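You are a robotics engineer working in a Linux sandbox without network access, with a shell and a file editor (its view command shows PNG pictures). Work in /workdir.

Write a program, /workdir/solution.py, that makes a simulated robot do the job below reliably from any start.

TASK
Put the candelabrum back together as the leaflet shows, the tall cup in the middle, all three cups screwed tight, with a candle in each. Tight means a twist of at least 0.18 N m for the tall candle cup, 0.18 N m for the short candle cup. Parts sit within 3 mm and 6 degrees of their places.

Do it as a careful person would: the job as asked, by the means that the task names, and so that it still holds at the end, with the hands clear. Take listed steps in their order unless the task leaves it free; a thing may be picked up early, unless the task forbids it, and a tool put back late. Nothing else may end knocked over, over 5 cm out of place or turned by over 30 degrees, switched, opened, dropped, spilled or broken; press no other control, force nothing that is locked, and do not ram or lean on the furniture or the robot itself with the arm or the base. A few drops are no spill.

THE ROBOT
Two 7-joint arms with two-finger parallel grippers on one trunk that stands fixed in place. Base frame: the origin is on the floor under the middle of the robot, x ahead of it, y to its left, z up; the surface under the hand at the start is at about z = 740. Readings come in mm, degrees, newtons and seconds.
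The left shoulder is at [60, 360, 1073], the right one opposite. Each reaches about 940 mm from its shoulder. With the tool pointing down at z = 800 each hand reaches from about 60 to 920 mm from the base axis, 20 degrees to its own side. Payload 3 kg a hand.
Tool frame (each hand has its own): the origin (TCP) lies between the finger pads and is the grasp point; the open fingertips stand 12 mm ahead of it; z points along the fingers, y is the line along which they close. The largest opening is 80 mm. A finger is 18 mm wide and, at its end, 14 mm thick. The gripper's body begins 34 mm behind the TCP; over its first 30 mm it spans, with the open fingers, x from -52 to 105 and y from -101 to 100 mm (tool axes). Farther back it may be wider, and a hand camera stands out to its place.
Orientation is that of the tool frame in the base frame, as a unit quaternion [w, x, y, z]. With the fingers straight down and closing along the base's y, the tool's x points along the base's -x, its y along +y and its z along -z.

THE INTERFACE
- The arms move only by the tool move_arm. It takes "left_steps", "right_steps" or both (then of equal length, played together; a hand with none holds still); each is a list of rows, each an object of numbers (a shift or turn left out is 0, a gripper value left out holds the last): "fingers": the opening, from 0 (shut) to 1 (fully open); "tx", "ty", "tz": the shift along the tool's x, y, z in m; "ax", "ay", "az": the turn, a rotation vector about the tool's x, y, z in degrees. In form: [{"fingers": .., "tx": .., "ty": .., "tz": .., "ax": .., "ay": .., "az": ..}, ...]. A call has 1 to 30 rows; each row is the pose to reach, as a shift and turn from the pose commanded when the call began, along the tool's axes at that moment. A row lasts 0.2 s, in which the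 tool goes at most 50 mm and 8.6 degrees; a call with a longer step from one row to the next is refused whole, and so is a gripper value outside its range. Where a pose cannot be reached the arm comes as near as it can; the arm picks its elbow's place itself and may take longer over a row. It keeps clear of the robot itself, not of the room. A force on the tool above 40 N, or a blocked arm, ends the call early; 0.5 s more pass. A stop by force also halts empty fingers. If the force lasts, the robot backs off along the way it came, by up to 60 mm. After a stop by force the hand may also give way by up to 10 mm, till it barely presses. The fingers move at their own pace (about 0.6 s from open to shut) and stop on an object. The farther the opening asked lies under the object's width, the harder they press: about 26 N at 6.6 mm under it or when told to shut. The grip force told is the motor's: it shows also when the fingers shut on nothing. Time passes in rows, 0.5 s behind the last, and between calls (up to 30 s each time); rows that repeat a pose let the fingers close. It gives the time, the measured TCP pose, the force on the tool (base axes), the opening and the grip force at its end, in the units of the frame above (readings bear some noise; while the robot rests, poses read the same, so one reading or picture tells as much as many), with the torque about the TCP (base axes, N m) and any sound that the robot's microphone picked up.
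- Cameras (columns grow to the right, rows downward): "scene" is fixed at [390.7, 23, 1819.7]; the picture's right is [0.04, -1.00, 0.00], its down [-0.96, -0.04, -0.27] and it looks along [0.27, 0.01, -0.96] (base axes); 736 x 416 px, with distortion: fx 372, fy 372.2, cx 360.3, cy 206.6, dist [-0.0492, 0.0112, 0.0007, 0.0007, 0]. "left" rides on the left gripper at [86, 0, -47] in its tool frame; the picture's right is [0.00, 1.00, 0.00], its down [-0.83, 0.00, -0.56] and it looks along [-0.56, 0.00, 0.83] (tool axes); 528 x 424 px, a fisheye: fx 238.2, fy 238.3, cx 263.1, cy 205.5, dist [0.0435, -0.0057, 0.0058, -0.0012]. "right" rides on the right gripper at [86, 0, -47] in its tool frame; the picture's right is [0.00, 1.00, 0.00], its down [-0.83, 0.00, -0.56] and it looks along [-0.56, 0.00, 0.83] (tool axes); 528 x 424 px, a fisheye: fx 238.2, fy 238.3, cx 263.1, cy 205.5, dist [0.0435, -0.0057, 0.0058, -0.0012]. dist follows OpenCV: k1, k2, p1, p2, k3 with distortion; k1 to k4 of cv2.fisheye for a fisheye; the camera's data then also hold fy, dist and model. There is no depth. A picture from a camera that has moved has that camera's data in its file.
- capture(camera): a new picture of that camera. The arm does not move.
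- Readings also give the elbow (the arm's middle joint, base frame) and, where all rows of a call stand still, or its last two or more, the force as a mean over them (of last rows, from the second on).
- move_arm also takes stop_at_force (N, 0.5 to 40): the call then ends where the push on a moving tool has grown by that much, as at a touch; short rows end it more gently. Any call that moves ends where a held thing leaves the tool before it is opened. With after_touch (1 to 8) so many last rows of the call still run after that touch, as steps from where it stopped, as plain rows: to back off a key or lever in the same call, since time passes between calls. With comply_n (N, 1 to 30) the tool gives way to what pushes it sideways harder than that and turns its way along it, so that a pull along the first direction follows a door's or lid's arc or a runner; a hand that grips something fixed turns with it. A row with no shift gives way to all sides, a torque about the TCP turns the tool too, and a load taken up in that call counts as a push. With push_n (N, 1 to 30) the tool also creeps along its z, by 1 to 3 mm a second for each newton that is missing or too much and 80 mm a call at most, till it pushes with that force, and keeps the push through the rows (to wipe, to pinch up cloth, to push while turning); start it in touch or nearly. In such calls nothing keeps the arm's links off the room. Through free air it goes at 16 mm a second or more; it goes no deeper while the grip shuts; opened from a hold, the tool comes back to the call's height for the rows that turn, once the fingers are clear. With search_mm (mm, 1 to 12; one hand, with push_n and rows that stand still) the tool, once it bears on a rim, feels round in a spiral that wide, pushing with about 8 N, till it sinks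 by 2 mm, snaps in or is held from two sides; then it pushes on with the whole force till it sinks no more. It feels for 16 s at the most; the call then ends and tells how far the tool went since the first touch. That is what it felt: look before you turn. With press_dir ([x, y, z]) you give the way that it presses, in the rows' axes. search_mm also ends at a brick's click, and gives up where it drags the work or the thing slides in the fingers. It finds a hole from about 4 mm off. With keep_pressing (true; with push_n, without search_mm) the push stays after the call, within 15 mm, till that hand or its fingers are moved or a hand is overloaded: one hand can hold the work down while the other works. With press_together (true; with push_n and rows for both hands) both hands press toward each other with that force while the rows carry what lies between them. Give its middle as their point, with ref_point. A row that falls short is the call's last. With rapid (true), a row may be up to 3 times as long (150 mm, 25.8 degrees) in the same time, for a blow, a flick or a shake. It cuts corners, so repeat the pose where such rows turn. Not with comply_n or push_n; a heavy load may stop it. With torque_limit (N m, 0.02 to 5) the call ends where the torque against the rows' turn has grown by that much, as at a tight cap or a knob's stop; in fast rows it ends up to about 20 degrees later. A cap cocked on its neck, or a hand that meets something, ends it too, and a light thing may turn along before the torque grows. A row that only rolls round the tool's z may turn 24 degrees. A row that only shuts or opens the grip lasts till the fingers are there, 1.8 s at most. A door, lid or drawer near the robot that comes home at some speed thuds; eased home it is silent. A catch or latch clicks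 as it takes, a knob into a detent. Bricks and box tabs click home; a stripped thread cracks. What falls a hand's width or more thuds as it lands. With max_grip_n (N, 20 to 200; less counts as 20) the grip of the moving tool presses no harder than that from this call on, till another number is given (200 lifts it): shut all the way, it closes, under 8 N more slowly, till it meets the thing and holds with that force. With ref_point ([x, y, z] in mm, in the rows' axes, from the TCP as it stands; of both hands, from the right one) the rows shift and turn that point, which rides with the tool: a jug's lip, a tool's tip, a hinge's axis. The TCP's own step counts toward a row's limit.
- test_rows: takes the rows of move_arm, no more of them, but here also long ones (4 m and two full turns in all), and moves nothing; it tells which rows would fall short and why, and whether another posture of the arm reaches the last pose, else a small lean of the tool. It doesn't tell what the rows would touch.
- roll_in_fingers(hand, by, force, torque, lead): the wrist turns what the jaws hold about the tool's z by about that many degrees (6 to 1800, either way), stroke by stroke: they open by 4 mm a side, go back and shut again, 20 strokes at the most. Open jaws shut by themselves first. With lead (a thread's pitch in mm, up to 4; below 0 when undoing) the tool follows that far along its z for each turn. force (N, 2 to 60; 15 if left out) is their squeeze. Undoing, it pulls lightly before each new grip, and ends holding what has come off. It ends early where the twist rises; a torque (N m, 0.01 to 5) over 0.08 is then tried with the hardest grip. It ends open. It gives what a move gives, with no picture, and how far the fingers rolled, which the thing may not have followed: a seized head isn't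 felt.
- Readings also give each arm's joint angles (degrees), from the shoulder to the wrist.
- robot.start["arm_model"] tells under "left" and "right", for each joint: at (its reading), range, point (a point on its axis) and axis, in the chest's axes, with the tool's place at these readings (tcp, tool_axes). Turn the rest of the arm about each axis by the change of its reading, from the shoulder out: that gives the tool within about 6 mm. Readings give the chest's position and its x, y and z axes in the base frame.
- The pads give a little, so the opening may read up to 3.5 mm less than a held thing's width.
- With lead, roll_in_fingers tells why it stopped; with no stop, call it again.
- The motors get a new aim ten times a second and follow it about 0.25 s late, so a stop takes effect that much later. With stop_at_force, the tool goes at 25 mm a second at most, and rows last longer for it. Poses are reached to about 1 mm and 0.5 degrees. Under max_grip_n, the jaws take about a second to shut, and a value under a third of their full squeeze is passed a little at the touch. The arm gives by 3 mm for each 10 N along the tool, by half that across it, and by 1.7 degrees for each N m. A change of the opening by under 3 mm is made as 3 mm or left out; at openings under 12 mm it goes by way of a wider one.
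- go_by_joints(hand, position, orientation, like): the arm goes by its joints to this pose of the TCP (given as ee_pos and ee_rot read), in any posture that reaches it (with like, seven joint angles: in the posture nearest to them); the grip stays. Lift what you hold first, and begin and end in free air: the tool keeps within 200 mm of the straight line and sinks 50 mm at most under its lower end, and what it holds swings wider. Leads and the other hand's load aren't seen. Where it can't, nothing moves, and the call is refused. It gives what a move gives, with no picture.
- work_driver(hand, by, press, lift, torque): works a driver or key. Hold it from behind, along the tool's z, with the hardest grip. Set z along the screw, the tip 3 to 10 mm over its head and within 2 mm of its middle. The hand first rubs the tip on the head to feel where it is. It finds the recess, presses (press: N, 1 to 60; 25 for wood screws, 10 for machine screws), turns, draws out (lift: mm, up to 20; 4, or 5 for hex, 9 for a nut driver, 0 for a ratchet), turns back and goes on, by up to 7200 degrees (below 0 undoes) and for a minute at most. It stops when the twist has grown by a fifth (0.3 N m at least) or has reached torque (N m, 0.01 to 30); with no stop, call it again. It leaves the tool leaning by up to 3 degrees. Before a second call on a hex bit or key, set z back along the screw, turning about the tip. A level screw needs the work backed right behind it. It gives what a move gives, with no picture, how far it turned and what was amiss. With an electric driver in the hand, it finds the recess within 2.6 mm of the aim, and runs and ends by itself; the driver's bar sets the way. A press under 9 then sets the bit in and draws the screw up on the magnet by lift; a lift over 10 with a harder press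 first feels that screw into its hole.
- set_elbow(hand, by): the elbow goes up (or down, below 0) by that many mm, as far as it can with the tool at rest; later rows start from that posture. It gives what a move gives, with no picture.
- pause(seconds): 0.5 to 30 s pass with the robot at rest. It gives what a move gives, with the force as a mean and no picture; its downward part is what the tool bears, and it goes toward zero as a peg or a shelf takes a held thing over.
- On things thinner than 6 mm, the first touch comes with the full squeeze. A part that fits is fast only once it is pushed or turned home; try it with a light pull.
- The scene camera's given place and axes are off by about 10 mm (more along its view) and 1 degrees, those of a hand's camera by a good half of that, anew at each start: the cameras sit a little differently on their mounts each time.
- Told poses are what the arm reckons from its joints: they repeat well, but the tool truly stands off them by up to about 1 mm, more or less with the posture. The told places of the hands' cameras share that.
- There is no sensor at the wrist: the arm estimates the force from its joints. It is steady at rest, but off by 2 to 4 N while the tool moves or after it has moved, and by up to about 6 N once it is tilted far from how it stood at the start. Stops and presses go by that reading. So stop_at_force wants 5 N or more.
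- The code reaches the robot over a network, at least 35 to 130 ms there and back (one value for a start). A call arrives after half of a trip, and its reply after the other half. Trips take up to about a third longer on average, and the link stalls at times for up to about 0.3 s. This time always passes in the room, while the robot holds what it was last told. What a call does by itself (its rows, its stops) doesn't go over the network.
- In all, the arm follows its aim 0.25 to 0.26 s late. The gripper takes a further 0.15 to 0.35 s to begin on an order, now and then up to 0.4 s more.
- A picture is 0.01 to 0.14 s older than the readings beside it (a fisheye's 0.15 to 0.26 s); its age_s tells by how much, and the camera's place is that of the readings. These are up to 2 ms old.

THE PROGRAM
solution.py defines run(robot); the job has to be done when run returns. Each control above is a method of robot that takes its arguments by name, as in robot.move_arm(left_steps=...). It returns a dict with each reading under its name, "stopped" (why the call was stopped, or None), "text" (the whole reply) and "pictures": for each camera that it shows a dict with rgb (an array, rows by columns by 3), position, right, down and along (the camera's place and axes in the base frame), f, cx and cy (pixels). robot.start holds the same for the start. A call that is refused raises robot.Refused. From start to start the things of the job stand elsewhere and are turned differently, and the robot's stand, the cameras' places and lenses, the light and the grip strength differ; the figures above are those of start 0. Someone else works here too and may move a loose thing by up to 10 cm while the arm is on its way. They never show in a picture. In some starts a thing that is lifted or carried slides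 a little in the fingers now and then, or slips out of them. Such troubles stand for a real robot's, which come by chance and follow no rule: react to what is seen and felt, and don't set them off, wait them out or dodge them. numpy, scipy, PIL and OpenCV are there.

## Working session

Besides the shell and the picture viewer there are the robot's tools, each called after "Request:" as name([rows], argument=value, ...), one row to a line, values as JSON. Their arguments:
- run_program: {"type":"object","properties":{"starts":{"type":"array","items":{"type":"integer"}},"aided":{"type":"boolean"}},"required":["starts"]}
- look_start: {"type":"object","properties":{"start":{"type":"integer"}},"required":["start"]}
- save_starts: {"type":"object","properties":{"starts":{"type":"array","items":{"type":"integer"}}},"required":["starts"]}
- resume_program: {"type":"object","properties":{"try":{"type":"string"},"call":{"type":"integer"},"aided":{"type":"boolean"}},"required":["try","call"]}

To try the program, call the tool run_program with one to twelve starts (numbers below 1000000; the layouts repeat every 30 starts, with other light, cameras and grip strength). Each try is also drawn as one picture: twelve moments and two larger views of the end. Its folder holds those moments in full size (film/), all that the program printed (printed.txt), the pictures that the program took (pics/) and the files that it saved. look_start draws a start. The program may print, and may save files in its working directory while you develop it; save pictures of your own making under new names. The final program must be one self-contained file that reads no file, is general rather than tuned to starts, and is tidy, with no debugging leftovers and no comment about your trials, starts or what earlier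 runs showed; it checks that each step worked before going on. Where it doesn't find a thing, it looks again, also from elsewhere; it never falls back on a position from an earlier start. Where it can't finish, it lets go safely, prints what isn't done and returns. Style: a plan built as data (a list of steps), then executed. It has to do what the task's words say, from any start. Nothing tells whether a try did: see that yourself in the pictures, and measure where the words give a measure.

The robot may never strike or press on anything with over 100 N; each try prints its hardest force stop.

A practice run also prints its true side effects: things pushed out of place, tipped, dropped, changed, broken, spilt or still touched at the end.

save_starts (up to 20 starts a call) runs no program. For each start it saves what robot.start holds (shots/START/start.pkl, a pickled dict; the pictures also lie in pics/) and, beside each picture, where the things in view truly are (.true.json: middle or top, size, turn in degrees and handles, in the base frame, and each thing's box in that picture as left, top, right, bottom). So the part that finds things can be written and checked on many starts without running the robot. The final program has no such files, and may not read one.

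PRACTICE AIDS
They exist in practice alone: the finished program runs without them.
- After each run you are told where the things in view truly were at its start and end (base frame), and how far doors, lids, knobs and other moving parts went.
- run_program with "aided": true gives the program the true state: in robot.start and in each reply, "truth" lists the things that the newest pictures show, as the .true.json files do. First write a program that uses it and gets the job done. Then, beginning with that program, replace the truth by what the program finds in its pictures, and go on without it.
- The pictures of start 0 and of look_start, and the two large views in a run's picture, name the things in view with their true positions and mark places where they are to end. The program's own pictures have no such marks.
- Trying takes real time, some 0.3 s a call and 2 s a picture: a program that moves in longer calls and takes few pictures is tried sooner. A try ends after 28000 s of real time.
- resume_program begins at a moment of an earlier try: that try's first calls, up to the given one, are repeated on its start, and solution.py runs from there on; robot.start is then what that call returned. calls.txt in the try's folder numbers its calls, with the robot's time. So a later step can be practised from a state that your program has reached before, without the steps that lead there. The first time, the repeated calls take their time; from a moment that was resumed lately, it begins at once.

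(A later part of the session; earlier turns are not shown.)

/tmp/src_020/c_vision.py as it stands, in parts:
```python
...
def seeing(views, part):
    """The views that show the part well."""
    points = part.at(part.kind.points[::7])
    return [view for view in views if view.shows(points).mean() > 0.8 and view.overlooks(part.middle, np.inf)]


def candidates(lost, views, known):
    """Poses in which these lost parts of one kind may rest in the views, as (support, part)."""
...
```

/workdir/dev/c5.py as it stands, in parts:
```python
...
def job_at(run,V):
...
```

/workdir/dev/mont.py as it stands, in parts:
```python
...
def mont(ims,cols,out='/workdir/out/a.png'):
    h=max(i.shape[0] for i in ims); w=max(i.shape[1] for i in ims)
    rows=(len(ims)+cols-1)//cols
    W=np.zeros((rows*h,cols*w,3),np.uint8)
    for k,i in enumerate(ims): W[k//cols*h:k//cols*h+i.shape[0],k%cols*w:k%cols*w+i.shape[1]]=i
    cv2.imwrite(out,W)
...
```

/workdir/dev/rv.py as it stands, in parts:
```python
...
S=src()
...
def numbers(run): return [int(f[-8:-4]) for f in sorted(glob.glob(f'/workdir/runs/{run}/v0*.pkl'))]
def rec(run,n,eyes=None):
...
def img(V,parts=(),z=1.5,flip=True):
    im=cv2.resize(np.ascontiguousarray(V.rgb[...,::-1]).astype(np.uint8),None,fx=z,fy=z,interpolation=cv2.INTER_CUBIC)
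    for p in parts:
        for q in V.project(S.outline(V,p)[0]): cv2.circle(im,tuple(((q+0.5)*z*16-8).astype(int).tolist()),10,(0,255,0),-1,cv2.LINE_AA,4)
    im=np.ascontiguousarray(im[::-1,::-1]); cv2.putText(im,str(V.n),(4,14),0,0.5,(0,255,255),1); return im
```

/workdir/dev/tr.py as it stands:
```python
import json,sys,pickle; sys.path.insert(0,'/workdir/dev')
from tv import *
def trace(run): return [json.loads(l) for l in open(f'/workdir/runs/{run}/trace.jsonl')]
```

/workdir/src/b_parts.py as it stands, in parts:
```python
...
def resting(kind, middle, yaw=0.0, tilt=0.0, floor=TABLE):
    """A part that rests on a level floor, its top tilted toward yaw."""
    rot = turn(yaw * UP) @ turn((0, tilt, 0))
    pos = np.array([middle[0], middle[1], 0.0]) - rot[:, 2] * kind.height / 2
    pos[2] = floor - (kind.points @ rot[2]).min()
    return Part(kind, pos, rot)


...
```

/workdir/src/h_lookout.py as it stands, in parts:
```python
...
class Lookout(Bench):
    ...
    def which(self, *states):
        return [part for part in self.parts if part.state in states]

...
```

```bash
cd /workdir; cat runs/020_start56/printed.txt; cat runs/020_start56/log.txt | cut -c1-220 | tail -120; cat dev/spy.py dev/run_spy.py dev/rv.py
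```

```text
Trying again: the cross arm doesn't go onto its post.
Trying again: the drip pan slipped out of the fingers.
Trying again: the drip pan isn't where it was.
Trying again: the left hand was stopped on its way: stopped in row 4 (left hand): the held thing left the tool; the commanded pose is now the measured one.
Trying again: no hand can get at the tall candle cup.
Gave up: no hand can get at the tall candle cup. Not done: put the tall candle cup (middle); tighten the tall candle cup (middle); put the drip pan (side); put the drip pan (side); put the short candle cup (side); tighten the short candle cup (side); put the short candle cup (side); tighten the short candle cup (side); put the candle (side); put the candle (side); put the candle (middle).
calls 226 t 459.2 real 931
[28 t=50]    put lost cross arm@[-500.0, 0.0, 740.0] -> cross arm@[840.3, 472.1, 740.0] [0. 0. 1.]
[28 t=50]    put lost marble base@[-500.0, 0.0, 740.0] -> marble base@[603.4, 357.0, 740.0] [0. 0. 1.]
[28 t=50]    put lost fluted stem@[-500.0, 0.0, 740.0] -> fluted stem@[799.8, 355.9, 740.0] [0. 0. 1.]
[28 t=50]    put lost candle@[-500.0, 0.0, 740.0] -> candle@[767.2, 173.2, 740.0] [0. 0. 1.]
[28 t=50]    put lost bell foot@[-500.0, 0.0, 740.0] -> bell foot@[881.9, 379.8, 740.0] [0. 0. 1.]
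[28 t=50]    put lost ruby glass ball@[-500.0, 0.0, 740.0] -> ruby glass ball@[682.7, 174.3, 740.0] [0. 0. 1.]
[28 t=50]    put lost spool neck@[-500.0, 0.0, 740.0] -> spool neck@[801.3, 212.9, 740.0] [0. 0. 1.]
[28 t=50]    put lost tall candle cup@[-522.4, 0.0, 751.9] -> tall candle cup@[850.3, 139.2, 751.9] [ 0.98 -0.16  0.1 ]
[28 t=50]    put lost candle@[-500.0, 0.0, 740.0] -> candle@[779.4, -129.0, 740.0] [0. 0. 1.]
[28 t=50]    put lost candle@[-500.0, 0.0, 740.0] -> candle@[728.3, -71.3, 740.0] [0. 0. 1.]
[28 t=50]    put lost short candle cup@[-500.0, 0.0, 740.0] -> short candle cup@[729.1, 92.4, 740.0] [0. 0. 1.]
[28 t=50]    put lost drip pan@[-500.0, 0.0, 740.0] -> drip pan@[733.7, -8.6, 740.0] [0. 0. 1.]
[28 t=50]    put lost beaded collar@[-500.0, 0.0, 740.0] -> beaded collar@[655.5, 40.6, 740.0] [0. 0. 1.]
[28 t=50]    put lost short candle cup@[-500.0, 0.0, 740.0] -> short candle cup@[640.6, -258.0, 740.0] [0. 0. 1.]
[28 t=50]    put lost drip pan@[-500.0, 0.0, 740.0] -> drip pan@[562.9, 2.0, 740.0] [0. 0. 1.]
[28 t=50]    put lost drip pan@[-500.0, 0.0, 740.0] -> drip pan@[557.1, -149.7, 740.0] [0. 0. 1.]
[28 t=50] surveyed [ 5.4   3.3  -3.93  0.15  0.05  0.5 ] [-0.76  0.94 -0.94 -0.21 -0.28 -0.02]
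[28 t=50] pick left bell foot@[881.1, 379.8, 740.0] [880.1, 380.1, 755.1, -15.0, 12.0]
[32 t=71]    put loose bell foot@[881.1, 379.8, 740.0] -> bell foot@[880.2, 381.3, 740.0] [0. 0. 1.]
[34 t=74]    lower [879.2, 381.6, 755.1, -15.0, 12.0] 10 -> -0.41
[35 t=76] mount left put the bell foot (middle) [601.3, 357.4, 933.7, -15.3, 12.1]
[37 t=80]    hold changed bell foot@[1.1, 0.0, 14.8] bell foot@[1.1, -0.4, 14.8] [-0.  0. -0.]
[37 t=80]    aim view 0 -> [602.9, 356.7, 919.0]
[39 t=84]    lower [601.0, 357.6, 888.7, -15.3, 12.1] 6 -> 29.60
[43 t=92]    is_seated bell foot@[602.9, 356.7, 775.0] view -> True
[43 t=92] pick left fluted stem@[799.2, 355.8, 740.0] [799.2, 355.8, 776.0, -15.0, 0.0]
[49 t=102]    lower [798.9, 356.1, 776.0, -15.0, 0.0] 10 -> -0.10
[50 t=104] mount left put the fluted stem (middle) [602.4, 356.9, 954.9, -15.3, 0.0]
[52 t=108]    aim view 0 -> [603.0, 356.4, 919.0]
[54 t=111]    lower [602.5, 356.5, 889.9, -15.3, 0.0] 6 -> 64.60
[56 t=115]    lower [602.4, 356.7, 889.9, -15.3, 0.0] 6 -> 48.90
[60 t=128]    is_seated fluted stem@[603.0, 356.4, 795.0] view -> True
[60 t=128] pick left ruby glass ball@[682.8, 174.9, 740.0] [682.8, 174.9, 757.0, -30.0, 0.0]
[66 t=138]    lower [682.7, 174.7, 757.0, -30.0, 0.0] 10 -> -0.30
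[67 t=139] mount left put the ruby glass ball (middle) [603.4, 356.1, 935.7, -30.4, -0.3]
[69 t=143]    aim view 0 -> [603.0, 356.3, 919.0]
[71 t=147]    lower [603.4, 356.0, 889.7, -30.4, -0.3] 6 -> 30.90
[75 t=155]    is_seated ruby glass ball@[603.0, 356.3, 835.0] view -> True
[75 t=155] pick left beaded collar@[655.7, 41.4, 740.0] [655.7, 41.4, 753.5, -15.0, 0.0]
[81 t=165]    lower [655.7, 40.4, 753.5, -15.0, 0.0] 10 -> 0.00
[82 t=167] mount left put the beaded collar (middle) [603.5, 356.1, 932.5, -15.4, 0.3]
[84 t=172]    aim view 0 -> [603.3, 356.0, 919.0]
[86 t=175]    lower [603.8, 355.9, 889.5, -15.4, 0.3] 6 -> 27.40
[90 t=184]    is_seated beaded collar@[603.3, 356.0, 863.0] view -> True
[90 t=184] pick left cross arm@[839.8, 471.7, 740.0] [839.8, 471.7, 753.5, -40.3, 0.0]
[96 t=195]    lower [838.7, 472.3, 753.5, -40.5, 0.0] 10 -> -0.50
[97 t=196] mount left put the cross arm (middle) [603.2, 355.9, 932.0, 53.5, -0.0]
[99 t=202]    aim view 0 -> [603.0, 357.2, 919.0]
[101 t=206]    lower [602.9, 357.1, 890.0, 53.5, -0.0] 6 -> 26.90
[102 t=210]   !! mount Upset the cross arm doesn't go onto its post
[103 t=211] mount left put the cross arm (middle) [602.9, 357.1, 932.0, 53.5, -0.0]
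[105 t=212]    aim view 0 -> [601.8, 356.7, 919.0]
[107 t=218]    lower [601.7, 356.6, 890.0, 53.5, -0.0] 6 -> -0.10
[110 t=220]    follow_swing view -> 0.00
[110 t=220]    is_seated cross arm@[601.8, 356.7, 873.0] view -> True
[110 t=220] pick left spool neck@[800.6, 213.5, 740.0] [800.6, 213.5, 756.0, 30.0, 0.0]
[112 t=224]    follow_swing view -> 0.00
[114 t=226]    follow_swing view -> 0.00
[116 t=229]    lower [800.0, 214.2, 756.0, 30.0, 0.0] 10 -> -0.30
[117 t=230] mount left put the spool neck (middle) [601.9, 357.0, 934.7, 74.6, 0.3]
[119 t=235]    follow_swing view -> 0.00
[119 t=235]    aim view 0 -> [602.6, 357.4, 919.0]
[121 t=238]    lower [602.7, 357.7, 899.7, 74.6, 0.3] 6 -> 34.60
[123 t=243]    lower [602.6, 357.6, 899.7, 74.6, 0.3] 6 -> 1.00
[126 t=245]    follow_swing view -> 0.00
[126 t=245]    is_seated spool neck@[602.6, 357.4, 885.0] view -> True
[126 t=245] pick left drip pan@[562.7, 2.4, 740.0] [562.7, 2.4, 753.5, 60.0, 0.0]
[132 t=254]    lower [561.7, 3.3, 753.5, 60.0, 0.0] 10 -> -0.20
[133 t=256] mount left put the drip pan (middle) [602.5, 357.3, 932.3, 59.6, -0.5]
[134 t=258]   !! mount Dropped the drip pan slipped out of the fingers
[152 t=298]    put lost drip pan@[562.0, 3.0, 740.0] -> drip pan@[560.6, -1.4, 740.0] [0. 0. 1.]
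[152 t=298] pick left drip pan@[560.6, -1.4, 740.0] [560.6, -1.4, 753.5, -75.0, 0.0]
[154 t=302]   !! pick Upset the drip pan isn't where it was
[164 t=323]    put lost drip pan@[557.6, -149.6, 740.0] -> drip pan@[558.1, -149.5, 740.0] [0. 0. 1.]
[164 t=323] pick left drip pan@[560.6, -1.4, 740.0] [560.6, -1.4, 753.5, 0.0, 0.0]
[169 t=334]    put loose drip pan@[560.6, -1.4, 740.0] -> drip pan@[562.5, 1.9, 740.0] [0. 0. 1.]
[171 t=337]    lower [562.5, 1.9, 753.5, 0.0, 0.0] 10 -> 0.30
[172 t=338] mount left put the drip pan (middle) [602.3, 356.9, 932.8, 59.6, 0.2]
[174 t=344]    follow_swing view -> 0.00
[174 t=344]    aim view 0 -> [602.6, 357.2, 919.0]
[176 t=347]    lower [602.3, 356.8, 915.8, 59.6, 0.2] 6 -> 16.20
[180 t=358]    follow_swing view -> 0.00
[180 t=358]    is_seated drip pan@[602.6, 357.2, 903.0] view -> True
[180 t=358] pick left tall candle cup@[849.8, 139.9, 751.9] [883.6, 134.6, 761.4, -189.0, -24.0]
[187 t=373]    put loose tall candle cup@[849.8, 139.9, 751.9] -> tall candle cup@[848.3, 140.6, 751.9] [ 0.98 -0.15  0.1 ]
[189 t=376]    lower [882.1, 135.4, 761.4, -188.8, -24.0] 10 -> 0.77
[190 t=378] put_down left
[191 t=380]   !! put_down Upset the left hand was stopped on its way: stopped in row 4 (left hand): the held thing left the tool; the commanded pose is now the measured one
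[195 t=390]    put lost tall candle cup@[882.7, 135.7, 740.0] -> tall candle cup@[874.4, 131.2, 751.9] [ 0.94 -0.32  0.1 ]
[198 t=396]    put lost marble base@[602.6, 357.2, 740.0] -> marble base@[604.0, 356.4, 740.0] [0. 0. 1.]
[198 t=396]    put lost tall candle cup@[874.4, 131.2, 751.9] -> tall candle cup@[873.9, 131.5, 751.9] [ 0.94 -0.33  0.1 ]
[198 t=396]    put lost short candle cup@[729.2, 93.1, 740.0] -> short candle cup@[729.3, 92.6, 740.0] [0. 0. 1.]
[198 t=396]    put lost candle@[767.1, 173.5, 740.0] -> candle@[766.7, 173.6, 740.0] [0. 0. 1.]
[198 t=396]    put lost drip pan@[733.9, -7.9, 740.0] -> drip pan@[734.6, -9.6, 740.0] [0. 0. 1.]
[204 t=408]    put lost candle@[728.6, -71.0, 740.0] -> candle@[729.6, -75.0, 740.0] [0. 0. 1.]
[220 t=444]    put lost candle@[779.5, -128.9, 740.0] -> candle@[778.7, -128.4, 740.0] [0. 0. 1.]
[220 t=444]    put lost short candle cup@[641.0, -258.5, 740.0] -> short candle cup@[640.8, -258.3, 740.0] [0. 0. 1.]
[222 t=451]    put lost drip pan@[558.1, -149.5, 740.0] -> drip pan@[557.7, -149.7, 740.0] [0. 0. 1.]
import pickle, json, os, sys, time
class Spy:
    """dev only: logs every call and keeps the pictures"""
    def __init__(s,robot):
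        s.r=robot; s.start=robot.start; s.Refused=robot.Refused; s.n=0; s.last=dict(robot.start); s.T=time.time()
        if 'arm_model' in robot.start: pickle.dump({k:v for k,v in robot.start.items() if k!='pictures'},open('start.pkl','wb'))
    def __getattr__(s,name):
        def f(**kw):
            r=getattr(s.r,name)(**kw); s.n+=1; s.last.update(r)
            rec={k:v for k,v in r.items() if k not in('pictures','text','arm_model','chest position','chest axes')}
            rec['text']=[l for l in r['text'].split('\n') if not l.startswith(('left','right','chest','t:','stops so','truth'))][:4]
            rec.update(n=s.n,call=name,real=round(time.time()-s.T),kw={k:(v if not k.endswith('steps') else [len(v),v[-1]]) for k,v in kw.items()})
            with open('trace.jsonl','a') as o: o.write(json.dumps(rec,default=lambda x:np.asarray(x).tolist())+'\n')
            if name=='capture' and kw['camera']!='scene':
                h=kw['camera']
                pickle.dump({'pic':r['pictures'][h],'hand':h,'pos':s.last[h+'_ee_pos'],'rot':s.last[h+'_ee_rot'],'opening':s.last[h+'_gripper_width'],'truth':r.get('truth')},open(f'v{s.n:04d}.pkl','wb'))
            return r
        return f


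def _log(*a):
    with open('log.txt','a') as o: print(f"[{_SPY.n} t={_SPY.last['t']:.0f}]",*a,file=o)
def _d(x):
    if isinstance(x,Part): return f"{x.kind.name}@{np.round(x.pos,1).tolist()}"
    if isinstance(x,Hand): return x.name
    if isinstance(x,np.ndarray): return str(np.round(x,1).tolist())
    if isinstance(x,View): return 'view'
    if isinstance(x,tuple): return '('+' '.join(map(_d,x))+')'
    if isinstance(x,float): return f'{x:.2f}'
    return str(x)[:60]
def _wrap(cls,name,before=True):
    f=getattr(cls,name)
    def g(s,*a,**k):
        if before: _log(name,*map(_d,a))
        try: r=f(s,*a,**k)
        except Exception as e:
            _log('  !!',name,type(e).__name__,e); raise
        if not before: _log('  ',name,*map(_d,a),'->',_d(r))
        return r
    setattr(cls,name,g)
for _n in ('pick','put_down','carry_base','mount','tighten','move_base'): _wrap(Job,_n)
for _n in ('aim','is_seated','twist','run_down','follow_swing'): _wrap(Job,_n,False)
_wrap(Hand,'lower',False)
_put=Job.put
def _put2(s,part,seen):
    if part.state=='lost' or apart(part.middle,seen.middle)>1.5: _log('   put',part.state,_d(part),'->',_d(seen),np.round(seen.rot[:,2],2))
    _put(s,part,seen)
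Job.put=_put2
_ch=Job.check_hold
def _ch2(s,hand,view):
    a=hand.hold; _ch(s,hand,view)
    if hand.hold is not a: _log('   hold changed',_d(a),_d(hand.hold),np.round(turn_of(hand.hold.rot@a.rot.T),1))
Job.check_hold=_ch2
_look=Hand.look
def _look2(s):
    v=_look(s); J=_JOB[0]
    pickle.dump({'fix':s.eye.fix,'tint':s.eye.tint,'parts':[(p.kind.name,p.pos,p.rot,p.state) for p in J.parts],'swing':J.swing,
                 'hold':s.held and (s.held.kind.name,s.hold.pos,s.hold.rot)},open(f's{_SPY.n:04d}.pkl','wb'))
    return v
Hand.look=_look2
_JOB=[]
_init=Job.__init__
def _init2(s,r): _init(s,r); _JOB.append(s)
Job.__init__=_init2
_survey=Job.survey
def _survey2(s):
    _survey(s); pickle.dump(dict(s.room.__dict__),open('room.pkl','wb')); _log('surveyed',np.round(s.left.eye.fix,2),np.round(s.right.eye.fix,2))
Job.survey=_survey2
_run=run
def run(robot):
    global _SPY
    _SPY=Spy(robot)
    try: _run(_SPY)
    except Exception:
        import traceback; print(traceback.format_exc()[-1200:])
    print('calls',_SPY.n,'t',_SPY.last['t'],'real',round(time.time()-_SPY.T))
# recorded runs: views with the program's state
import sys; sys.path.insert(0,'/workdir/dev')
from tr import *
np.set_printoptions(precision=2,suppress=True,linewidth=170)
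S=src()
K={k.name:k for k in (*S.INVENTORY,S.ROD)}; K['dinner candle']=S.CANDLE
def numbers(run): return [int(f[-8:-4]) for f in sorted(glob.glob(f'/workdir/runs/{run}/v0*.pkl'))]
def rec(run,n,eyes=None):
    v=pickle.load(open(f'/workdir/runs/{run}/v{n:04d}.pkl','rb')); s=pickle.load(open(f'/workdir/runs/{run}/s{n:04d}.pkl','rb'))
    if eyes: eye=eyes[v['hand']]
    else: eye=S.Eye(); eye.fix=s['fix']; eye.tint=s['tint']
    R=qmat(v['rot']); P=np.array(v['pos']); load=None
    if s['hold']: load=S.Part(K[s['hold'][0]],P+R@s['hold'][1],R@s['hold'][2],'held')
    V=S.View(eye,v['pic'],P,R,v['opening'],load); V.truth=v['truth']; V.state=s; V.n=n; V.hand=v['hand']
    V.parts=[S.Part(K[a],b,c,d) for a,b,c,d in s['parts']]
    return V
def img(V,parts=(),z=1.5,flip=True):
    im=cv2.resize(np.ascontiguousarray(V.rgb[...,::-1]).astype(np.uint8),None,fx=z,fy=z,interpolation=cv2.INTER_CUBIC)
    for p in parts:
        for q in V.project(S.outline(V,p)[0]): cv2.circle(im,tuple(((q+0.5)*z*16-8).astype(int).tolist()),10,(0,255,0),-1,cv2.LINE_AA,4)
    im=np.ascontiguousarray(im[::-1,::-1]); cv2.putText(im,str(V.n),(4,14),0,0.5,(0,255,255),1); return im
```

```bash
cd /workdir; cat dev/c5.py dev/c7.py dev/dbg.py dev/dry.sh dev/ed.py; wc -l dev/fake.py; ls runs/020_start56 | head -30
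```

```text
# replays look/aim/is_seated on recorded views, with the true swing disturbed
import sys; sys.path.insert(0,'/workdir/dev')
from rv import *
import re
class R: pass
def job_at(run,V):
    r=R(); r.start=pickle.load(open(f'/workdir/runs/{run}/start.pkl','rb')); J=S.Job(r)
    J.room=S.Room.__new__(S.Room); J.room.__dict__.update(pickle.load(open(f'/workdir/runs/{run}/room.pkl','rb')))
    J.swing=V.state['swing']
    for p,q in zip(J.parts,V.parts): p.pos,p.rot,p.state,p.moves=q.pos,q.rot,q.state,1
    for p in sorted(J.parts[:-1],key=lambda p:p.pos[2]):
        if p.state=='fitted': J.seats[p]=(int(round((p.pos-J.base.pos)@S.heading(J.swing)/85)),p.pos[2]-740)
    h=getattr(J,V.hand); h.eye=V.eye; h.look=lambda:V
    return J,h
if __name__=='__main__':
  for run in sys.argv[1:]:
    log=open(f'/workdir/runs/{run}/log.txt').read()
    for n in numbers(run)[12:]:
        V=rec(run,n); J,h=job_at(run,V); t={t['name']:t for t in V.truth}; out=''
        if J.which('lost'): continue
        if J.cross_arm().state=='fitted' and 'cross arm' in t:
            J.swing+=S.wrap(2*(t['cross arm']['yaw']-J.swing))/2; J.swing+=[0,4,-5,12,-25][n%5]; J.arrange()
            e0=S.wrap(2*(t['cross arm']['yaw']-J.swing))/2
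        t0=time.time()
        try: J.look(h)
        except S.Upset as e: out+=f' [{e}]'
        if J.cross_arm().state=='fitted' and 'cross arm' in t: out+=f" swing err {e0:.0f}->{S.wrap(2*(t['cross arm']['yaw']-J.swing))/2:.1f} d={S.apart(J.base.pos,V.pose()[0]):.0f}"
        m=re.search(rf'\[{n} t=\d+\]    aim view (-?\d)',log)
        if m:
            try: a=J.aim(V,int(m[1])); out+=f' aim{m[1]} {a}'
            except S.Upset as e: out+=f' AIM {e}'
        m=re.search(rf'\[{n} t=\d+\]    is_seated ([a-z ]+)@(\[.*\])',log)
        if m:
            p=min((p for p in J.which('fitted') if p.kind.name==m[1]),key=lambda p:np.linalg.norm(p.pos-eval(m[2])))
            lo=S.replace(p); res=[J.is_seated(p,V)]; p.pos=p.pos-9*S.UP; res.append(J.is_seated(p,V)); out+=f' seated {m[1]} {[bool(x) for x in res]}'
        if out: print(run[-2:],n,f'{time.time()-t0:.1f}s',out,flush=True)
import sys; sys.path.insert(0,'/workdir/dev')
from rv import *
import re
for run in sys.argv[1:]:
    T={r['n']:r for r in trace(run)}; log=open(f'/workdir/runs/{run}/log.txt').read()
    def yaws(n):
        return {t['name'].split()[0]+(str(round(t['centre'][1])) if 'short' in t['name'] else ''):t['yaw'] for t in T[n].get('truth') or [] if t['name'] in('marble base','cross arm') or 'cup' in t['name'] and t['centre'][2]>800}
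    for m in re.finditer(r'\[(\d+) t=\d+\]    twist (\w+) \S+ -> (\S+)',log):
        n,h=int(m[1]),m[2]; k=n
        while T[k]['call']!='roll_in_fingers': k-=1
        rolls=[(T[j]['fingers rolled'],bool(T[j]['stopped'])) for j in range(k-7,k+1) if T[j]['call']=='roll_in_fingers']
        print(run,n,h,m[3],rolls,'grip',max(T[j][h+'_gripper_force'] for j in range(k,n)),'z',T[n][h+'_ee_pos'][2]-740,'\n    ',[T[j][h+'_ft_torque'][2] for j in range(k+3,n+1)],'F',T[n-1][h+'_ft_force'],'\n    ',yaws(k),yaws(n+3))
    last=[r for r in T.values() if r.get('truth')][-1]
    seen={}
    for r in T.values():
        for t in r.get('truth') or []:
            if t['centre'][2]>780: seen[t['name'],round(t['centre'][1]/40)]=(r['n'],t['centre'],t['tilt'],t['foot_top_z'])
    for k,v in seen.items():
        if v[0]>len(T)-60: print('   ',k[0],v)
import sys; sys.path.insert(0,'/workdir/dev')
from top import *
class Stop(Exception): pass
def until(st,cond,seed=None):
    """dry-runs till cond(J) holds at the start of an advance, or an Upset comes"""
    r=Fake(st); J=r.J=Dry(r); J.T=true_parts(S,truth(st)); J.st=st; J.log=[]; J.pics=0
    if seed is not None: shake(J,seed)
    adv=J.advance
    def advance(step):
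        if cond(J): raise Stop
        try: return adv(step)
        except S.Upset as e: print('upset',e); raise Stop
    J.advance=advance
    try: J.work()
    except Stop: pass
    print(st,' '.join(J.log)); return J
def routes(J,h,goal,opening=46,n=8):
    start=h.pose; print('start',start,h.angles,culprit(J,h,start,opening,J.standing())[:3],'goal',goal,culprit(J,h,goal,opening,J.standing())[:3]); out=[]
    for route in S.routes(h.arm,start,goal,840):
        P=S.between([start,*route]); g=J.clearance(h,P,opening,J.standing(),h.hold); k=g.argmin()
        out.append(((g<0).sum(),round(g.min()),k,len(P),P[k].round().tolist(),culprit(J,h,P[k],opening,J.standing())[:3]))
    for o in sorted(out,key=lambda o:o[0])[:n]: print('  ',o)
#!/bin/bash
# usage: dry.sh starts...  (two processes)
export OMP_NUM_THREADS=1; cd /workdir
printf '%s\n' "$@" | xargs -P2 -I{} sh -c 'timeout 400 python dev/fake.py {} > out/dry_{}.txt 2>&1 || echo "{} TIMEOUT/ERR" >> out/dry_{}.txt'
for s in "$@"; do uniq -c out/dry_$s.txt | sed 's/^ *1 //' | cut -c1-260 | tail -${N:-7}; done
def sub(p,*pairs):
    p='/workdir/src/'+p if '/' not in p else p
    s=open(p).read()
    for a,b in pairs:
        assert s.count(a)==1,(p,a,s.count(a)); s=s.replace(a,b)
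    open(p,'w').write(s)
def between(p,a,b,new):
    p='/workdir/src/'+p if '/' not in p else p
    s=open(p).read(); assert s.count(a)==1,(p,a,s.count(a)); i=s.index(a); j=s.index(b,i+1) if b else len(s)
    open(p,'w').write(s[:i]+new+s[j:])
84 dev/fake.py
calls.txt
film
film.png
log.txt
pics
printed.txt
room.pkl
s0003.pkl
s0005.pkl
s0007.pkl
s0009.pkl
s0011.pkl
s0016.pkl
s0018.pkl
s0020.pkl
s0022.pkl
s0024.pkl
s0026.pkl
s0028.pkl
s0030.pkl
s0032.pkl
s0037.pkl
s0043.pkl
s0045.pkl
s0047.pkl
s0052.pkl
s0060.pkl
s0062.pkl
s0064.pkl
s0069.pkl
```

```bash
cd /workdir; cat dev/fake.py dev/top.py dev/tr.py; cat > /tmp/t1.py <<'E'
from rv import *
run='020_start56'
for r in trace(run):
    if r['n'] in list(range(96,108))+list(range(130,138))+list(range(186,196)):
        print(r['n'],r['t'],r['call'],r['left_ee_pos'],r['left_gripper_width'],r['left_ft_force'],r['left_ft_torque'],r['stopped'],str(r['text'])[:260])
        for t in r.get('truth') or []:
            if t['name'] in('cross arm',) and r['n']<110 or 'tall' in t['name'] and r['n']>180: print('      ',t['name'],t['centre'],t['yaw'],t['tilt'])
E
/tmp/py /tmp/t1.py
```

```text
# kinematic dry run of the planner
import sys; sys.path.insert(0,'/workdir/dev')
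from tv import *
import os
S=src()
np.set_printoptions(precision=1,suppress=True)
def quat(R): return np.roll(Rotation.from_matrix(R).as_quat(),1).tolist()
class Fake:
    class Refused(Exception): pass
    def __init__(s,st):
        s.start=pickle.load(open(f'/workdir/shots/{st}/start.pkl','rb')); s.t=0; s.n=0; s.resets=0; s.worst=(99,); s.J=None
        s.arm={h:S.Arm(h,s.start) for h in S.HANDS}; s.q={h:np.array(s.start[h+'_joint angles']) for h in S.HANDS}
        s.p={h:np.array(s.start[h+'_ee_pos']) for h in S.HANDS}; s.R={h:qmat(s.start[h+'_ee_rot']) for h in S.HANDS}; s.w={h:80. for h in S.HANDS}
    def reply(s,stop=None):
        s.n+=1; r={'stopped':stop,'t':s.t}
        for h in S.HANDS: r[h+'_ft_torque']=[0,0,0.3*(s.w[h]<35)]
        for h in S.HANDS: r.update({h+'_ee_pos':s.p[h].tolist(),h+'_ee_rot':quat(s.R[h]),h+'_joint angles':s.q[h].tolist(),h+'_gripper_width':s.w[h]})
        return r
    def move_arm(s,left_steps=None,right_steps=None,**kw):
        h='left' if left_steps else 'right'; rows=left_steps or right_steps; assert len(rows)<=30
        p0,R0=s.p[h],s.R[h]; s.t+=0.5; A=s.arm[h]; hand=getattr(s.J,h)
        for r in rows:
            p=p0+R0@np.array([r.get(k,0) for k in('tx','ty','tz')])*1000; R=R0@S.turn([r.get(k,0) for k in('ax','ay','az')])
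            d=np.linalg.norm(p-s.p[h]); assert d<=50 and np.linalg.norm(S.turn_of(R.T@s.R[h]))<8.6
            s.t+=max(0.2,d/25 if 'stop_at_force' in kw else 0); s.p[h],s.R[h]=p,R
            yaw=S.yaw_of(np.cross(R[:,1],S.UP)); pose=np.r_[p,yaw,np.degrees(np.arctan2(R[:,2]@S.heading(yaw),-R[2,2]))]
            s.q[h]=A.follow(A.follow(s.q[h],pose),pose)
            lim=np.array(s.start['arm_model'][h]['range']); m=min((s.q[h]-lim[:,0]).min(),(lim[:,1]-s.q[h]).min())
            if m<0: print('   JOINT LIMIT',h,s.q[h],pose)
            if s.J.room:
                B=A.link_balls(s.q[h][None])[0]; pts,ax,_,_=A.chain(s.q[h][None])
                g=(np.minimum(s.J.room.distance(B[:,:3]),S.distance_to([c for q in s.J.standing() for c in S.columns(q)],B[:,:3]))-B[:,3])
                if g.min()<s.worst[0]: s.worst=(round(g.min()),int(g.argmin()),pose.round().tolist())
            if 'fingers' in r:
                s.w[h]=r['fingers']*80
                if r['fingers']==0:
                    s.t+=1; s.w[h]=S.width_of(S.hold_of(min(s.J.which('loose','fitted'),key=lambda q:min(np.linalg.norm(q.at((0,0,q.kind.grip))-p),np.linalg.norm(q.middle-p)+5)),pose))
        return s.reply()
    def go_by_joints(s,hand,position,orientation,like): s.q[hand]=np.array(like); s.t+=1.5; s.resets+=1; return s.reply()
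    def roll_in_fingers(s,**kw): s.t+=50; return {**s.reply(),'fingers rolled':720}
class Generic:
    wall=555.; edge=None
    def distance(s,p): return np.minimum(np.minimum(s.wall-p[...,1],0.9*(960-p[...,0]+0.42*(p[...,2]-740))),np.maximum(900-p[...,0],p[...,2]-775))
    def lookup(s,_,p): return np.minimum(np.minimum(s.wall-p[...,1],p[...,0]-335),np.minimum(p[...,1]+290,900-p[...,0]))
S.note_sighting=lambda *a:None; S.calibrate=lambda *a:None
class Dry(S.Job):
    def survey(s):
        for h in (s.right,s.left):
            for pose in S.outlooks(h): s.travel(h,pose)
        T=s.T
        for p in s.parts[:-1]:
            t=next(t for t in T if t.kind is p.kind); T.remove(t); s.put(p,t)
        f=f'/workdir/out/room{s.st}.pkl'
        if os.path.exists(f): s.room=S.Room.__new__(S.Room); s.room.__dict__.update(pickle.load(open(f,'rb')))
        else: s.room=Generic(); s.room.wall=max(555,max(p.pos[1]+60 for p in s.parts))
    def look(s,h): s.pics+=1
    def hiding(s,*a): pass
    def find_lost(s,h):
        for p in s.which('lost'): p.state='loose'
    def examine(s,p,*a): pass
    def aim(s,v,side): t=s.topmost(side); return t.at((0,0,t.kind.height))
    def check_hold(s,*a): pass
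    def is_seated(s,*a): return True
    def pick(s,h,p,g): s.log.append(f"{h.name[0].upper()}:{p.kind.name.split()[0][:4]}"+(f"/{g[4]:.0f}" if abs(g[4])>1 else '')+'E'*int(S.by_ends(S.hold_of(p,g)))); super().pick(h,p,g)
    def carry_base(s,h,g): s.log.append(f"->{(g-s.base.pos)[:2]}"); super().carry_base(h,g)
    def put_down(s,h): p=h.held; super().put_down(h); s.log.append('v' if p.stands else '_')
def shake(J,seed):
    rng=np.random.default_rng(seed*100+J.st); f=f'/workdir/out/room{J.st}.pkl'; room=Generic()
    if os.path.exists(f): room=S.Room.__new__(S.Room); room.__dict__.update(pickle.load(open(f,'rb')))
    for p in [J.T[0],*rng.choice(J.T[1:],4,replace=False)]:
        for _ in range(50):
            q=S.replace(p,pos=p.pos+rng.uniform(40,100)*S.heading(rng.uniform(0,360)))
            if len(p.kind.tilts)>1 and rng.random()<0.5: q=S.resting(p.kind,q.pos,rng.uniform(0,360),rng.choice(p.kind.tilts))
            if all(S.gap_between(q,o)>15 for o in J.T if o is not p) and 380<q.pos[0]<860 and room.lookup(room.edge,q.at(q.kind.points)).min()>35: p.pos,p.rot=q.pos,q.rot; break
def dry(st,seed=None):
    r=Fake(st); J=r.J=Dry(r); J.T=true_parts(S,truth(st)); J.st=st; J.log=[]; J.pics=0; t0=time.time()
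    if seed is not None: shake(J,seed)
    try: J.work(); res='ok'
    except S.Failed as e: res=f'FAILED {e} at {J.to_do[0]}'
    J.stand_back()
    print(st,res,f't={r.t:.0f} calls={r.n} pics={J.pics} resets={r.resets} cpu={time.time()-t0:.0f} worst={r.worst} swing={J.swing:.0f}\n    ',' '.join(J.log),flush=True)
if __name__=='__main__':
    seed=int(os.environ['SEED']) if 'SEED' in os.environ else None
    for st in map(int,sys.argv[1:]): dry(st,seed)
import sys; sys.path.insert(0,'/workdir/dev')
from why import *
def top(J,z=0.55,marks=()):
    W,H=int(1150*z),int(800*z); im=np.full((H,W,3),255,np.uint8)
    px=lambda p:(int((700-p[1])*z),int((1080-p[0])*z))
    if hasattr(J.room,'masks'):
        v,u=np.indices((H,W)); P=np.dstack([1080-v/z,700-u/z,0*u+740.])
        im[J.room.lookup(J.room.edge,P)==0]=(225,225,225); im[J.room.lookup(J.room.low,P)==0]=(150,200,230); im[J.room.lookup(J.room.leaning,P)==0]=(200,160,160)
    cv2.line(im,px((1080,J.room.wall)),px((280,J.room.wall)),(0,0,0),1)
    for h in J.hands:
        for r in (765,):cv2.circle(im,px(h.arm.shoulder),int(r*z),(0,160,0),1)
    col={'brass':(0,160,220),'ruby':(0,0,200),'wax':(200,0,200),'marble':(80,140,60),'steel':(0,0,0)}
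    for p in J.parts:
        if p.state=='held': continue
        for x,y,r,t in S.columns(p): cv2.circle(im,px((x,y)),int(r*z),col[p.kind.stuff],-1 if p.kind is not S.BASE else 2)
    for p in J.parts:
        if p.state=='loose': cv2.putText(im,p.kind.name[:3],(px(p.middle)[0]+7,px(p.middle)[1]-7),0,0.35,(0,0,0),1)
    for m in marks: cv2.drawMarker(im,px(m),(255,0,0),0,10)
    for x in range(400,1001,100): cv2.putText(im,str(x),(0,px((x,0))[1]),0,0.3,(0,0,0),1)
    for y in range(-400,601,100): cv2.putText(im,str(y),(px((0,y))[0]-8,H-4),0,0.3,(0,0,0),1)
    cv2.putText(im,str(J.st),(W-40,20),0,0.7,(0,0,255),2)
    return im
if __name__=='__main__': mont([top(setup(st)) for st in map(int,sys.argv[1:])],3)
import json,sys,pickle; sys.path.insert(0,'/workdir/dev')
from tv import *
def trace(run): return [json.loads(l) for l in open(f'/workdir/runs/{run}/trace.jsonl')]
96 194.8 move_arm [838.7, 472.5, 753.0] 45.6 [1.7, 1.0, -0.3] [0.02, 0.46, -0.01] None []
       cross arm [838.0, 474.0, 753.0] 176.0 0
97 196.4 move_arm [838.5, 472.4, 753.0] 29.4 [1.2, 1.0, -0.3] [0.03, 0.35, -0.07] None []
       cross arm [838.0, 474.0, 754.0] 176.0 0
98 202.0 move_arm [623.7, 341.7, 973.0] 29.4 [2.2, -1.1, -1.2] [0.38, 0.58, -0.11] None []
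       cross arm [624.0, 342.0, 973.0] -90.0 0Traceback (most recent call last):
  File "/tmp/t1.py", line 5, in <module>
    print(r['n'],r['t'],r['call'],r['left_ee_pos'],r['left_gripper_width'],r['left_ft_force'],r['left_ft_torque'],r['stopped'],str(r['text'])[:260])
                 ~^^^^^
KeyError: 't'
```

View /workdir/runs/020_start56/film.png

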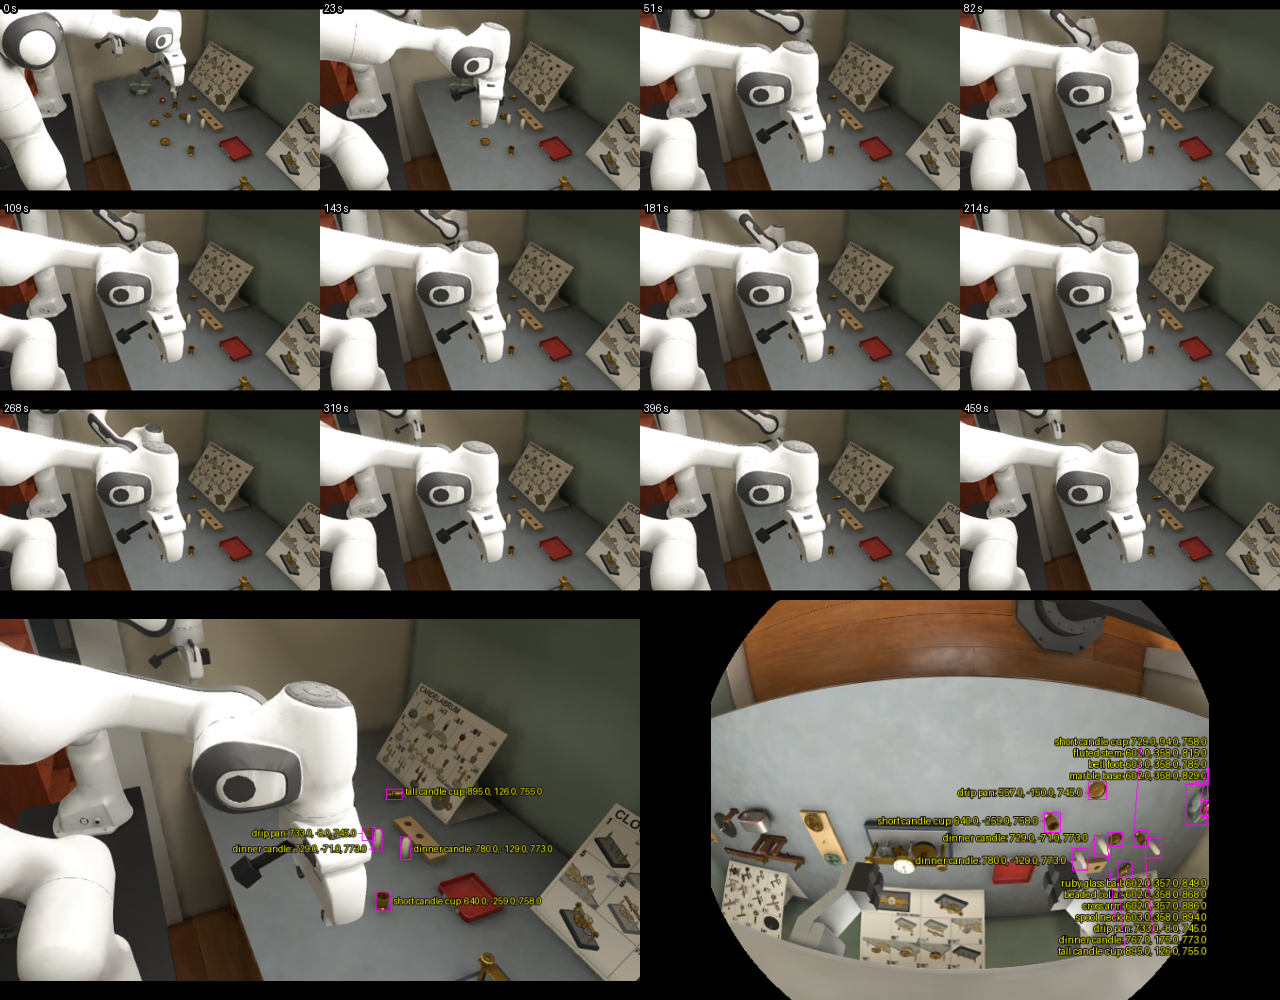

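```bash
cd /workdir; cat > /tmp/t1.py <<'E'
from rv import *
run='020_start56'
for r in trace(run):
    if r['n'] in list(range(98,108))+list(range(132,138))+list(range(188,196)) and 't' in r:
        print(r['n'],r['t'],r['call'],r['left_ee_pos'],r['left_gripper_width'],r['left_ft_force'],r['left_ft_torque'],r['stopped'],str(r['text'])[:360])
        for t in r.get('truth') or []:
            if t['name'] in('cross arm','marble base') and r['n']<110 or 'tall' in t['name'] and r['n']>180: print('      ',t['name'],t['centre'],t['yaw'],t['tilt'])
E
/tmp/py /tmp/t1.py; grep -h "left the tool" runs/*/trace.jsonl | python -c "
import sys,json
for l in sys.stdin:
    r=json.loads(l); print(r['n'],r['stopped'],r['left_gripper_width'],r['right_gripper_width'],r['left_ee_pos'],r['right_ee_pos'])
"
```

```text
98 202.0 move_arm [623.7, 341.7, 973.0] 29.4 [2.2, -1.1, -1.2] [0.38, 0.58, -0.11] None []
       marble base [602.0, 358.0, 829.0] 60.0 0
       cross arm [624.0, 342.0, 973.0] -90.0 0
100 203.8 move_arm [602.7, 356.8, 938.4] 29.4 [3.0, 0.2, -2.2] [0.03, 0.5, 0.04] None []
       marble base [602.0, 358.0, 829.0] 60.0 0
       cross arm [603.0, 357.0, 939.0] -90.0 0
101 206.0 move_arm [602.9, 357.0, 916.9] 29.3 [2.8, -1.0, -1.5] [0.25, 0.54, 0.14] stopped in row 8 (left hand): the force on the tool changed by as much as was asked; the commanded pose now lies on the row's line, as far along as the tool got ["stopped in row 8 (left hand): the force on the tool changed by as much as was asked; the commanded pose now lies on the row's line, as far along as the tool got"]
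       marble base [602.0, 358.0, 829.0] 60.0 0
       cross arm [603.0, 358.0, 917.0] -90.0 0
102 210.0 move_arm [601.2, 356.9, 917.0] 29.3 [6.1, 0.0, -3.2] [0.03, 0.54, 0.04] stopped in row 3 (left hand): it sank and bears again, or is held from two sides; the commanded pose is now the measured one ['the left tool went since the first touch: [-1.7, -0.1, 0.0]', 'stopped in row 3 (left hand): it sank and bears again, or is held from two sides; the commanded pose is now the measured one']
       marble base [602.0, 358.0, 829.0] 60.0 0
       cross arm [601.0, 358.0, 917.0] -92.0 0
103 211.4 move_arm [600.6, 357.5, 972.0] 29.3 [4.4, 0.2, -2.1] [-0.24, 0.67, -0.16] None []
       marble base [602.0, 358.0, 829.0] 60.0 0
       cross arm [601.0, 358.0, 972.0] -92.0 0
104 212.5 move_arm [583.7, 370.7, 971.7] 29.3 [1.6, 1.4, -2.2] [-0.02, 0.47, -0.02] None []
       marble base [602.0, 358.0, 829.0] 60.0 0
       cross arm [584.0, 371.0, 972.0] -92.0 0
106 214.3 move_arm [601.4, 357.2, 938.5] 29.3 [1.4, -0.9, -2.4] [0.32, 0.11, 0.01] None []
       marble base [602.0, 358.0, 829.0] 60.0 0
       cross arm [601.0, 358.0, 939.0] -92.0 0
107 217.7 move_arm [602.0, 356.7, 889.9] 29.3 [2.8, -0.7, -2.1] [0.16, 0.47, 0.15] None []
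       marble base [602.0, 358.0, 829.0] 60.0 0
       cross arm [602.0, 357.0, 890.0] -92.0 0
132 254.5 move_arm [560.9, 3.6, 753.3] 63.4 [2.1, -0.4, -0.8] [0.2, 0.24, 0.12] None []
133 256.3 move_arm [560.9, 3.6, 753.4] 47.1 [2.1, -0.5, -0.7] [0.21, 0.26, 0.12] None []
134 258.1 move_arm [562.0, 3.0, 866.3] 0.0 [0.5, -0.7, -0.7] [0.12, 0.17, -0.13] stopped in row 4 (left hand): the held thing left the tool; the commanded pose is now the measured one ['stopped in row 4 (left hand): the held thing left the tool; the commanded pose is now the measured one']
135 259.4 move_arm [561.9, 3.3, 920.9] 0.0 [3.5, -0.4, -0.9] [0.1, 0.52, -0.12] None []
136 263.9 move_arm [536.8, 20.0, 990.3] 0.0 [2.4, 0.5, -0.9] [0.08, 0.35, -0.08] None []
188 374.2 move_arm [881.4, 135.3, 787.3] 45.8 [1.6, 1.4, -0.5] [-0.08, 0.05, -0.07] None []
       tall candle cup [872.0, 138.0, 755.0] 171.0 85
189 376.0 move_arm [882.5, 135.3, 762.2] 45.8 [1.8, 1.2, -0.4] [-0.1, 0.29, 0.22] None []
       tall candle cup [872.0, 138.0, 755.0] 171.0 85
190 377.6 move_arm [882.4, 135.4, 762.1] 29.4 [2.0, 1.4, -0.6] [-0.13, 0.16, 0.11] None []
       tall candle cup [871.0, 138.0, 755.0] -177.0 85
191 380.1 move_arm [882.7, 135.3, 870.7] 16.2 [3.6, 0.0, -0.7] [-0.02, 0.31, -0.08] stopped in row 4 (left hand): the held thing left the tool; the commanded pose is now the measured one ['stopped in row 4 (left hand): the held thing left the tool; the commanded pose is now the measured one']
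       tall candle cup [895.0, 126.0, 755.0] -122.0 85
192 381.4 move_arm [882.7, 135.7, 925.5] 0.0 [1.3, 1.8, -1.1] [-0.23, 0.2, -0.04] None []
       tall candle cup [895.0, 126.0, 755.0] -122.0 85
193 386.1 move_arm [789.8, 160.9, 990.2] 0.0 [1.4, 1.5, -0.7] [0.13, 0.29, 0.04] None []
       tall candle cup [895.0, 126.0, 755.0] -122.0 85
194 390.4 move_arm [772.4, 165.3, 989.9] 0.0 [1.1, 1.4, -0.5] [0.0, 0.46, 0.03] None []
       tall candle cup [895.0, 126.0, 755.0] -122.0 85
71 stopped in row 4 (left hand): the held thing left the tool; the commanded pose is now the measured one 0.0 79.9 [560.0, 368.1, 877.1] [379.7, -479.8, 1100.0]
97 stopped in row 5 (left hand): the held thing left the tool; the commanded pose is now the measured one 0.0 79.9 [427.1, 232.5, 856.4] [379.7, -479.7, 1100.1]
134 stopped in row 4 (left hand): the held thing left the tool; the commanded pose is now the measured one 0.0 80.0 [562.0, 3.0, 866.3] [381.2, -480.2, 1099.7]
191 stopped in row 4 (left hand): the held thing left the tool; the commanded pose is now the measured one 16.2 80.0 [882.7, 135.3, 870.7] [379.5, -480.0, 1100.4]
```

```bash
cd /workdir; cat > /tmp/t1.py <<'E'
from c5 import *
run='020_start56'
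ns=[n for n in numbers(run) if 134<n<156]
print(ns)
ims=[]
views=[]
for n in ns:
    V=rec(run,n); J,h=job_at(run,V)
    tp=[t for t in V.truth if 'pan' in t['name']]
    print(n,V.hand,V.tool_pos,V.opening,[(t['centre'],t['tilt']) for t in tp])
    views.append(V)
    lost=J.which('lost')
    if lost:
        for s,p in S.candidates(lost,views[-6:],J.which('loose','fitted')): print('    cand',round(s,2),p.kind.name,p.pos, len(S.seeing(views[-6:],p)))
    ims.append(img(V,[S.resting(S.PAN,(562.5,1.9))],z=1))
mont(ims[:9],3)
E
/tmp/py /tmp/t1.py
```

```text
[137, 139, 141, 143, 146, 149, 152, 154]
137 left [536.8  20.  990.3] 0.0 [([561.0, 2.0, 745.0], 0), ([733.0, -8.0, 745.0], 0), ([557.0, -150.0, 745.0], 0)]
    cand 0.33 drip pan [565.07   3.54 740.  ] 1
139 left [580.4  27.4 989.8] 0.0 [([561.0, 2.0, 745.0], 0), ([733.0, -8.0, 745.0], 0), ([557.0, -150.0, 745.0], 0)]
    cand 0.3 drip pan [567.22   3.12 740.  ] 2
141 left [ 659.5  170.5 1029.7] 0.0 [([561.0, 2.0, 745.0], 0), ([733.0, -8.0, 745.0], 0), ([557.0, -150.0, 745.0], 0)]
    cand 0.15 drip pan [ 846.51 -110.14  740.  ] 2
    cand 0.3 drip pan [565.26   6.04 740.  ] 3
143 left [ 519.7  269.2 1029.2] 0.0 [([561.0, 2.0, 745.0], 0), ([733.0, -8.0, 745.0], 0), ([557.0, -150.0, 745.0], 0)]
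    cand 0.15 drip pan [ 846.51 -110.14  740.  ] 2
    cand 0.3 drip pan [565.26   6.04 740.  ] 4
    cand 0.16 drip pan [282.87  40.1  740.  ] 2
146 left [ 499.7  300.1 1029.7] 0.0 [([561.0, 2.0, 745.0], 0), ([733.0, -8.0, 745.0], 0), ([557.0, -150.0, 745.0], 0)]
    cand 0.16 drip pan [ 846.6 -109.9  740. ] 3
    cand 0.3 drip pan [565.26   6.04 740.  ] 4
    cand 0.11 drip pan [282.87  40.1  740.  ] 3
149 left [ 739.9  299.6 1030.3] 0.0 [([561.0, 2.0, 745.0], 0), ([733.0, -8.0, 745.0], 0), ([557.0, -150.0, 745.0], 0)]
    cand 0.16 drip pan [ 846.6 -109.9  740. ] 3
    cand 0.3 drip pan [565.26   6.04 740.  ] 4
    cand 0.11 drip pan [282.87  40.1  740.  ] 3
152 left [ 719.6  320.  1029.8] 0.0 [([561.0, 2.0, 745.0], 0), ([733.0, -8.0, 745.0], 0), ([557.0, -150.0, 745.0], 0)]
    cand 0.16 drip pan [ 846.6 -109.9  740. ] 3
    cand 0.44 drip pan [560.64  -1.45 740.  ] 3
    cand 0.13 drip pan [282.47  40.05 740.  ] 4
154 left [559.9  -0.8 955.5] 62.7 [([561.0, 2.0, 745.0], 0), ([733.0, -8.0, 745.0], 0), ([557.0, -150.0, 745.0], 0)]
```

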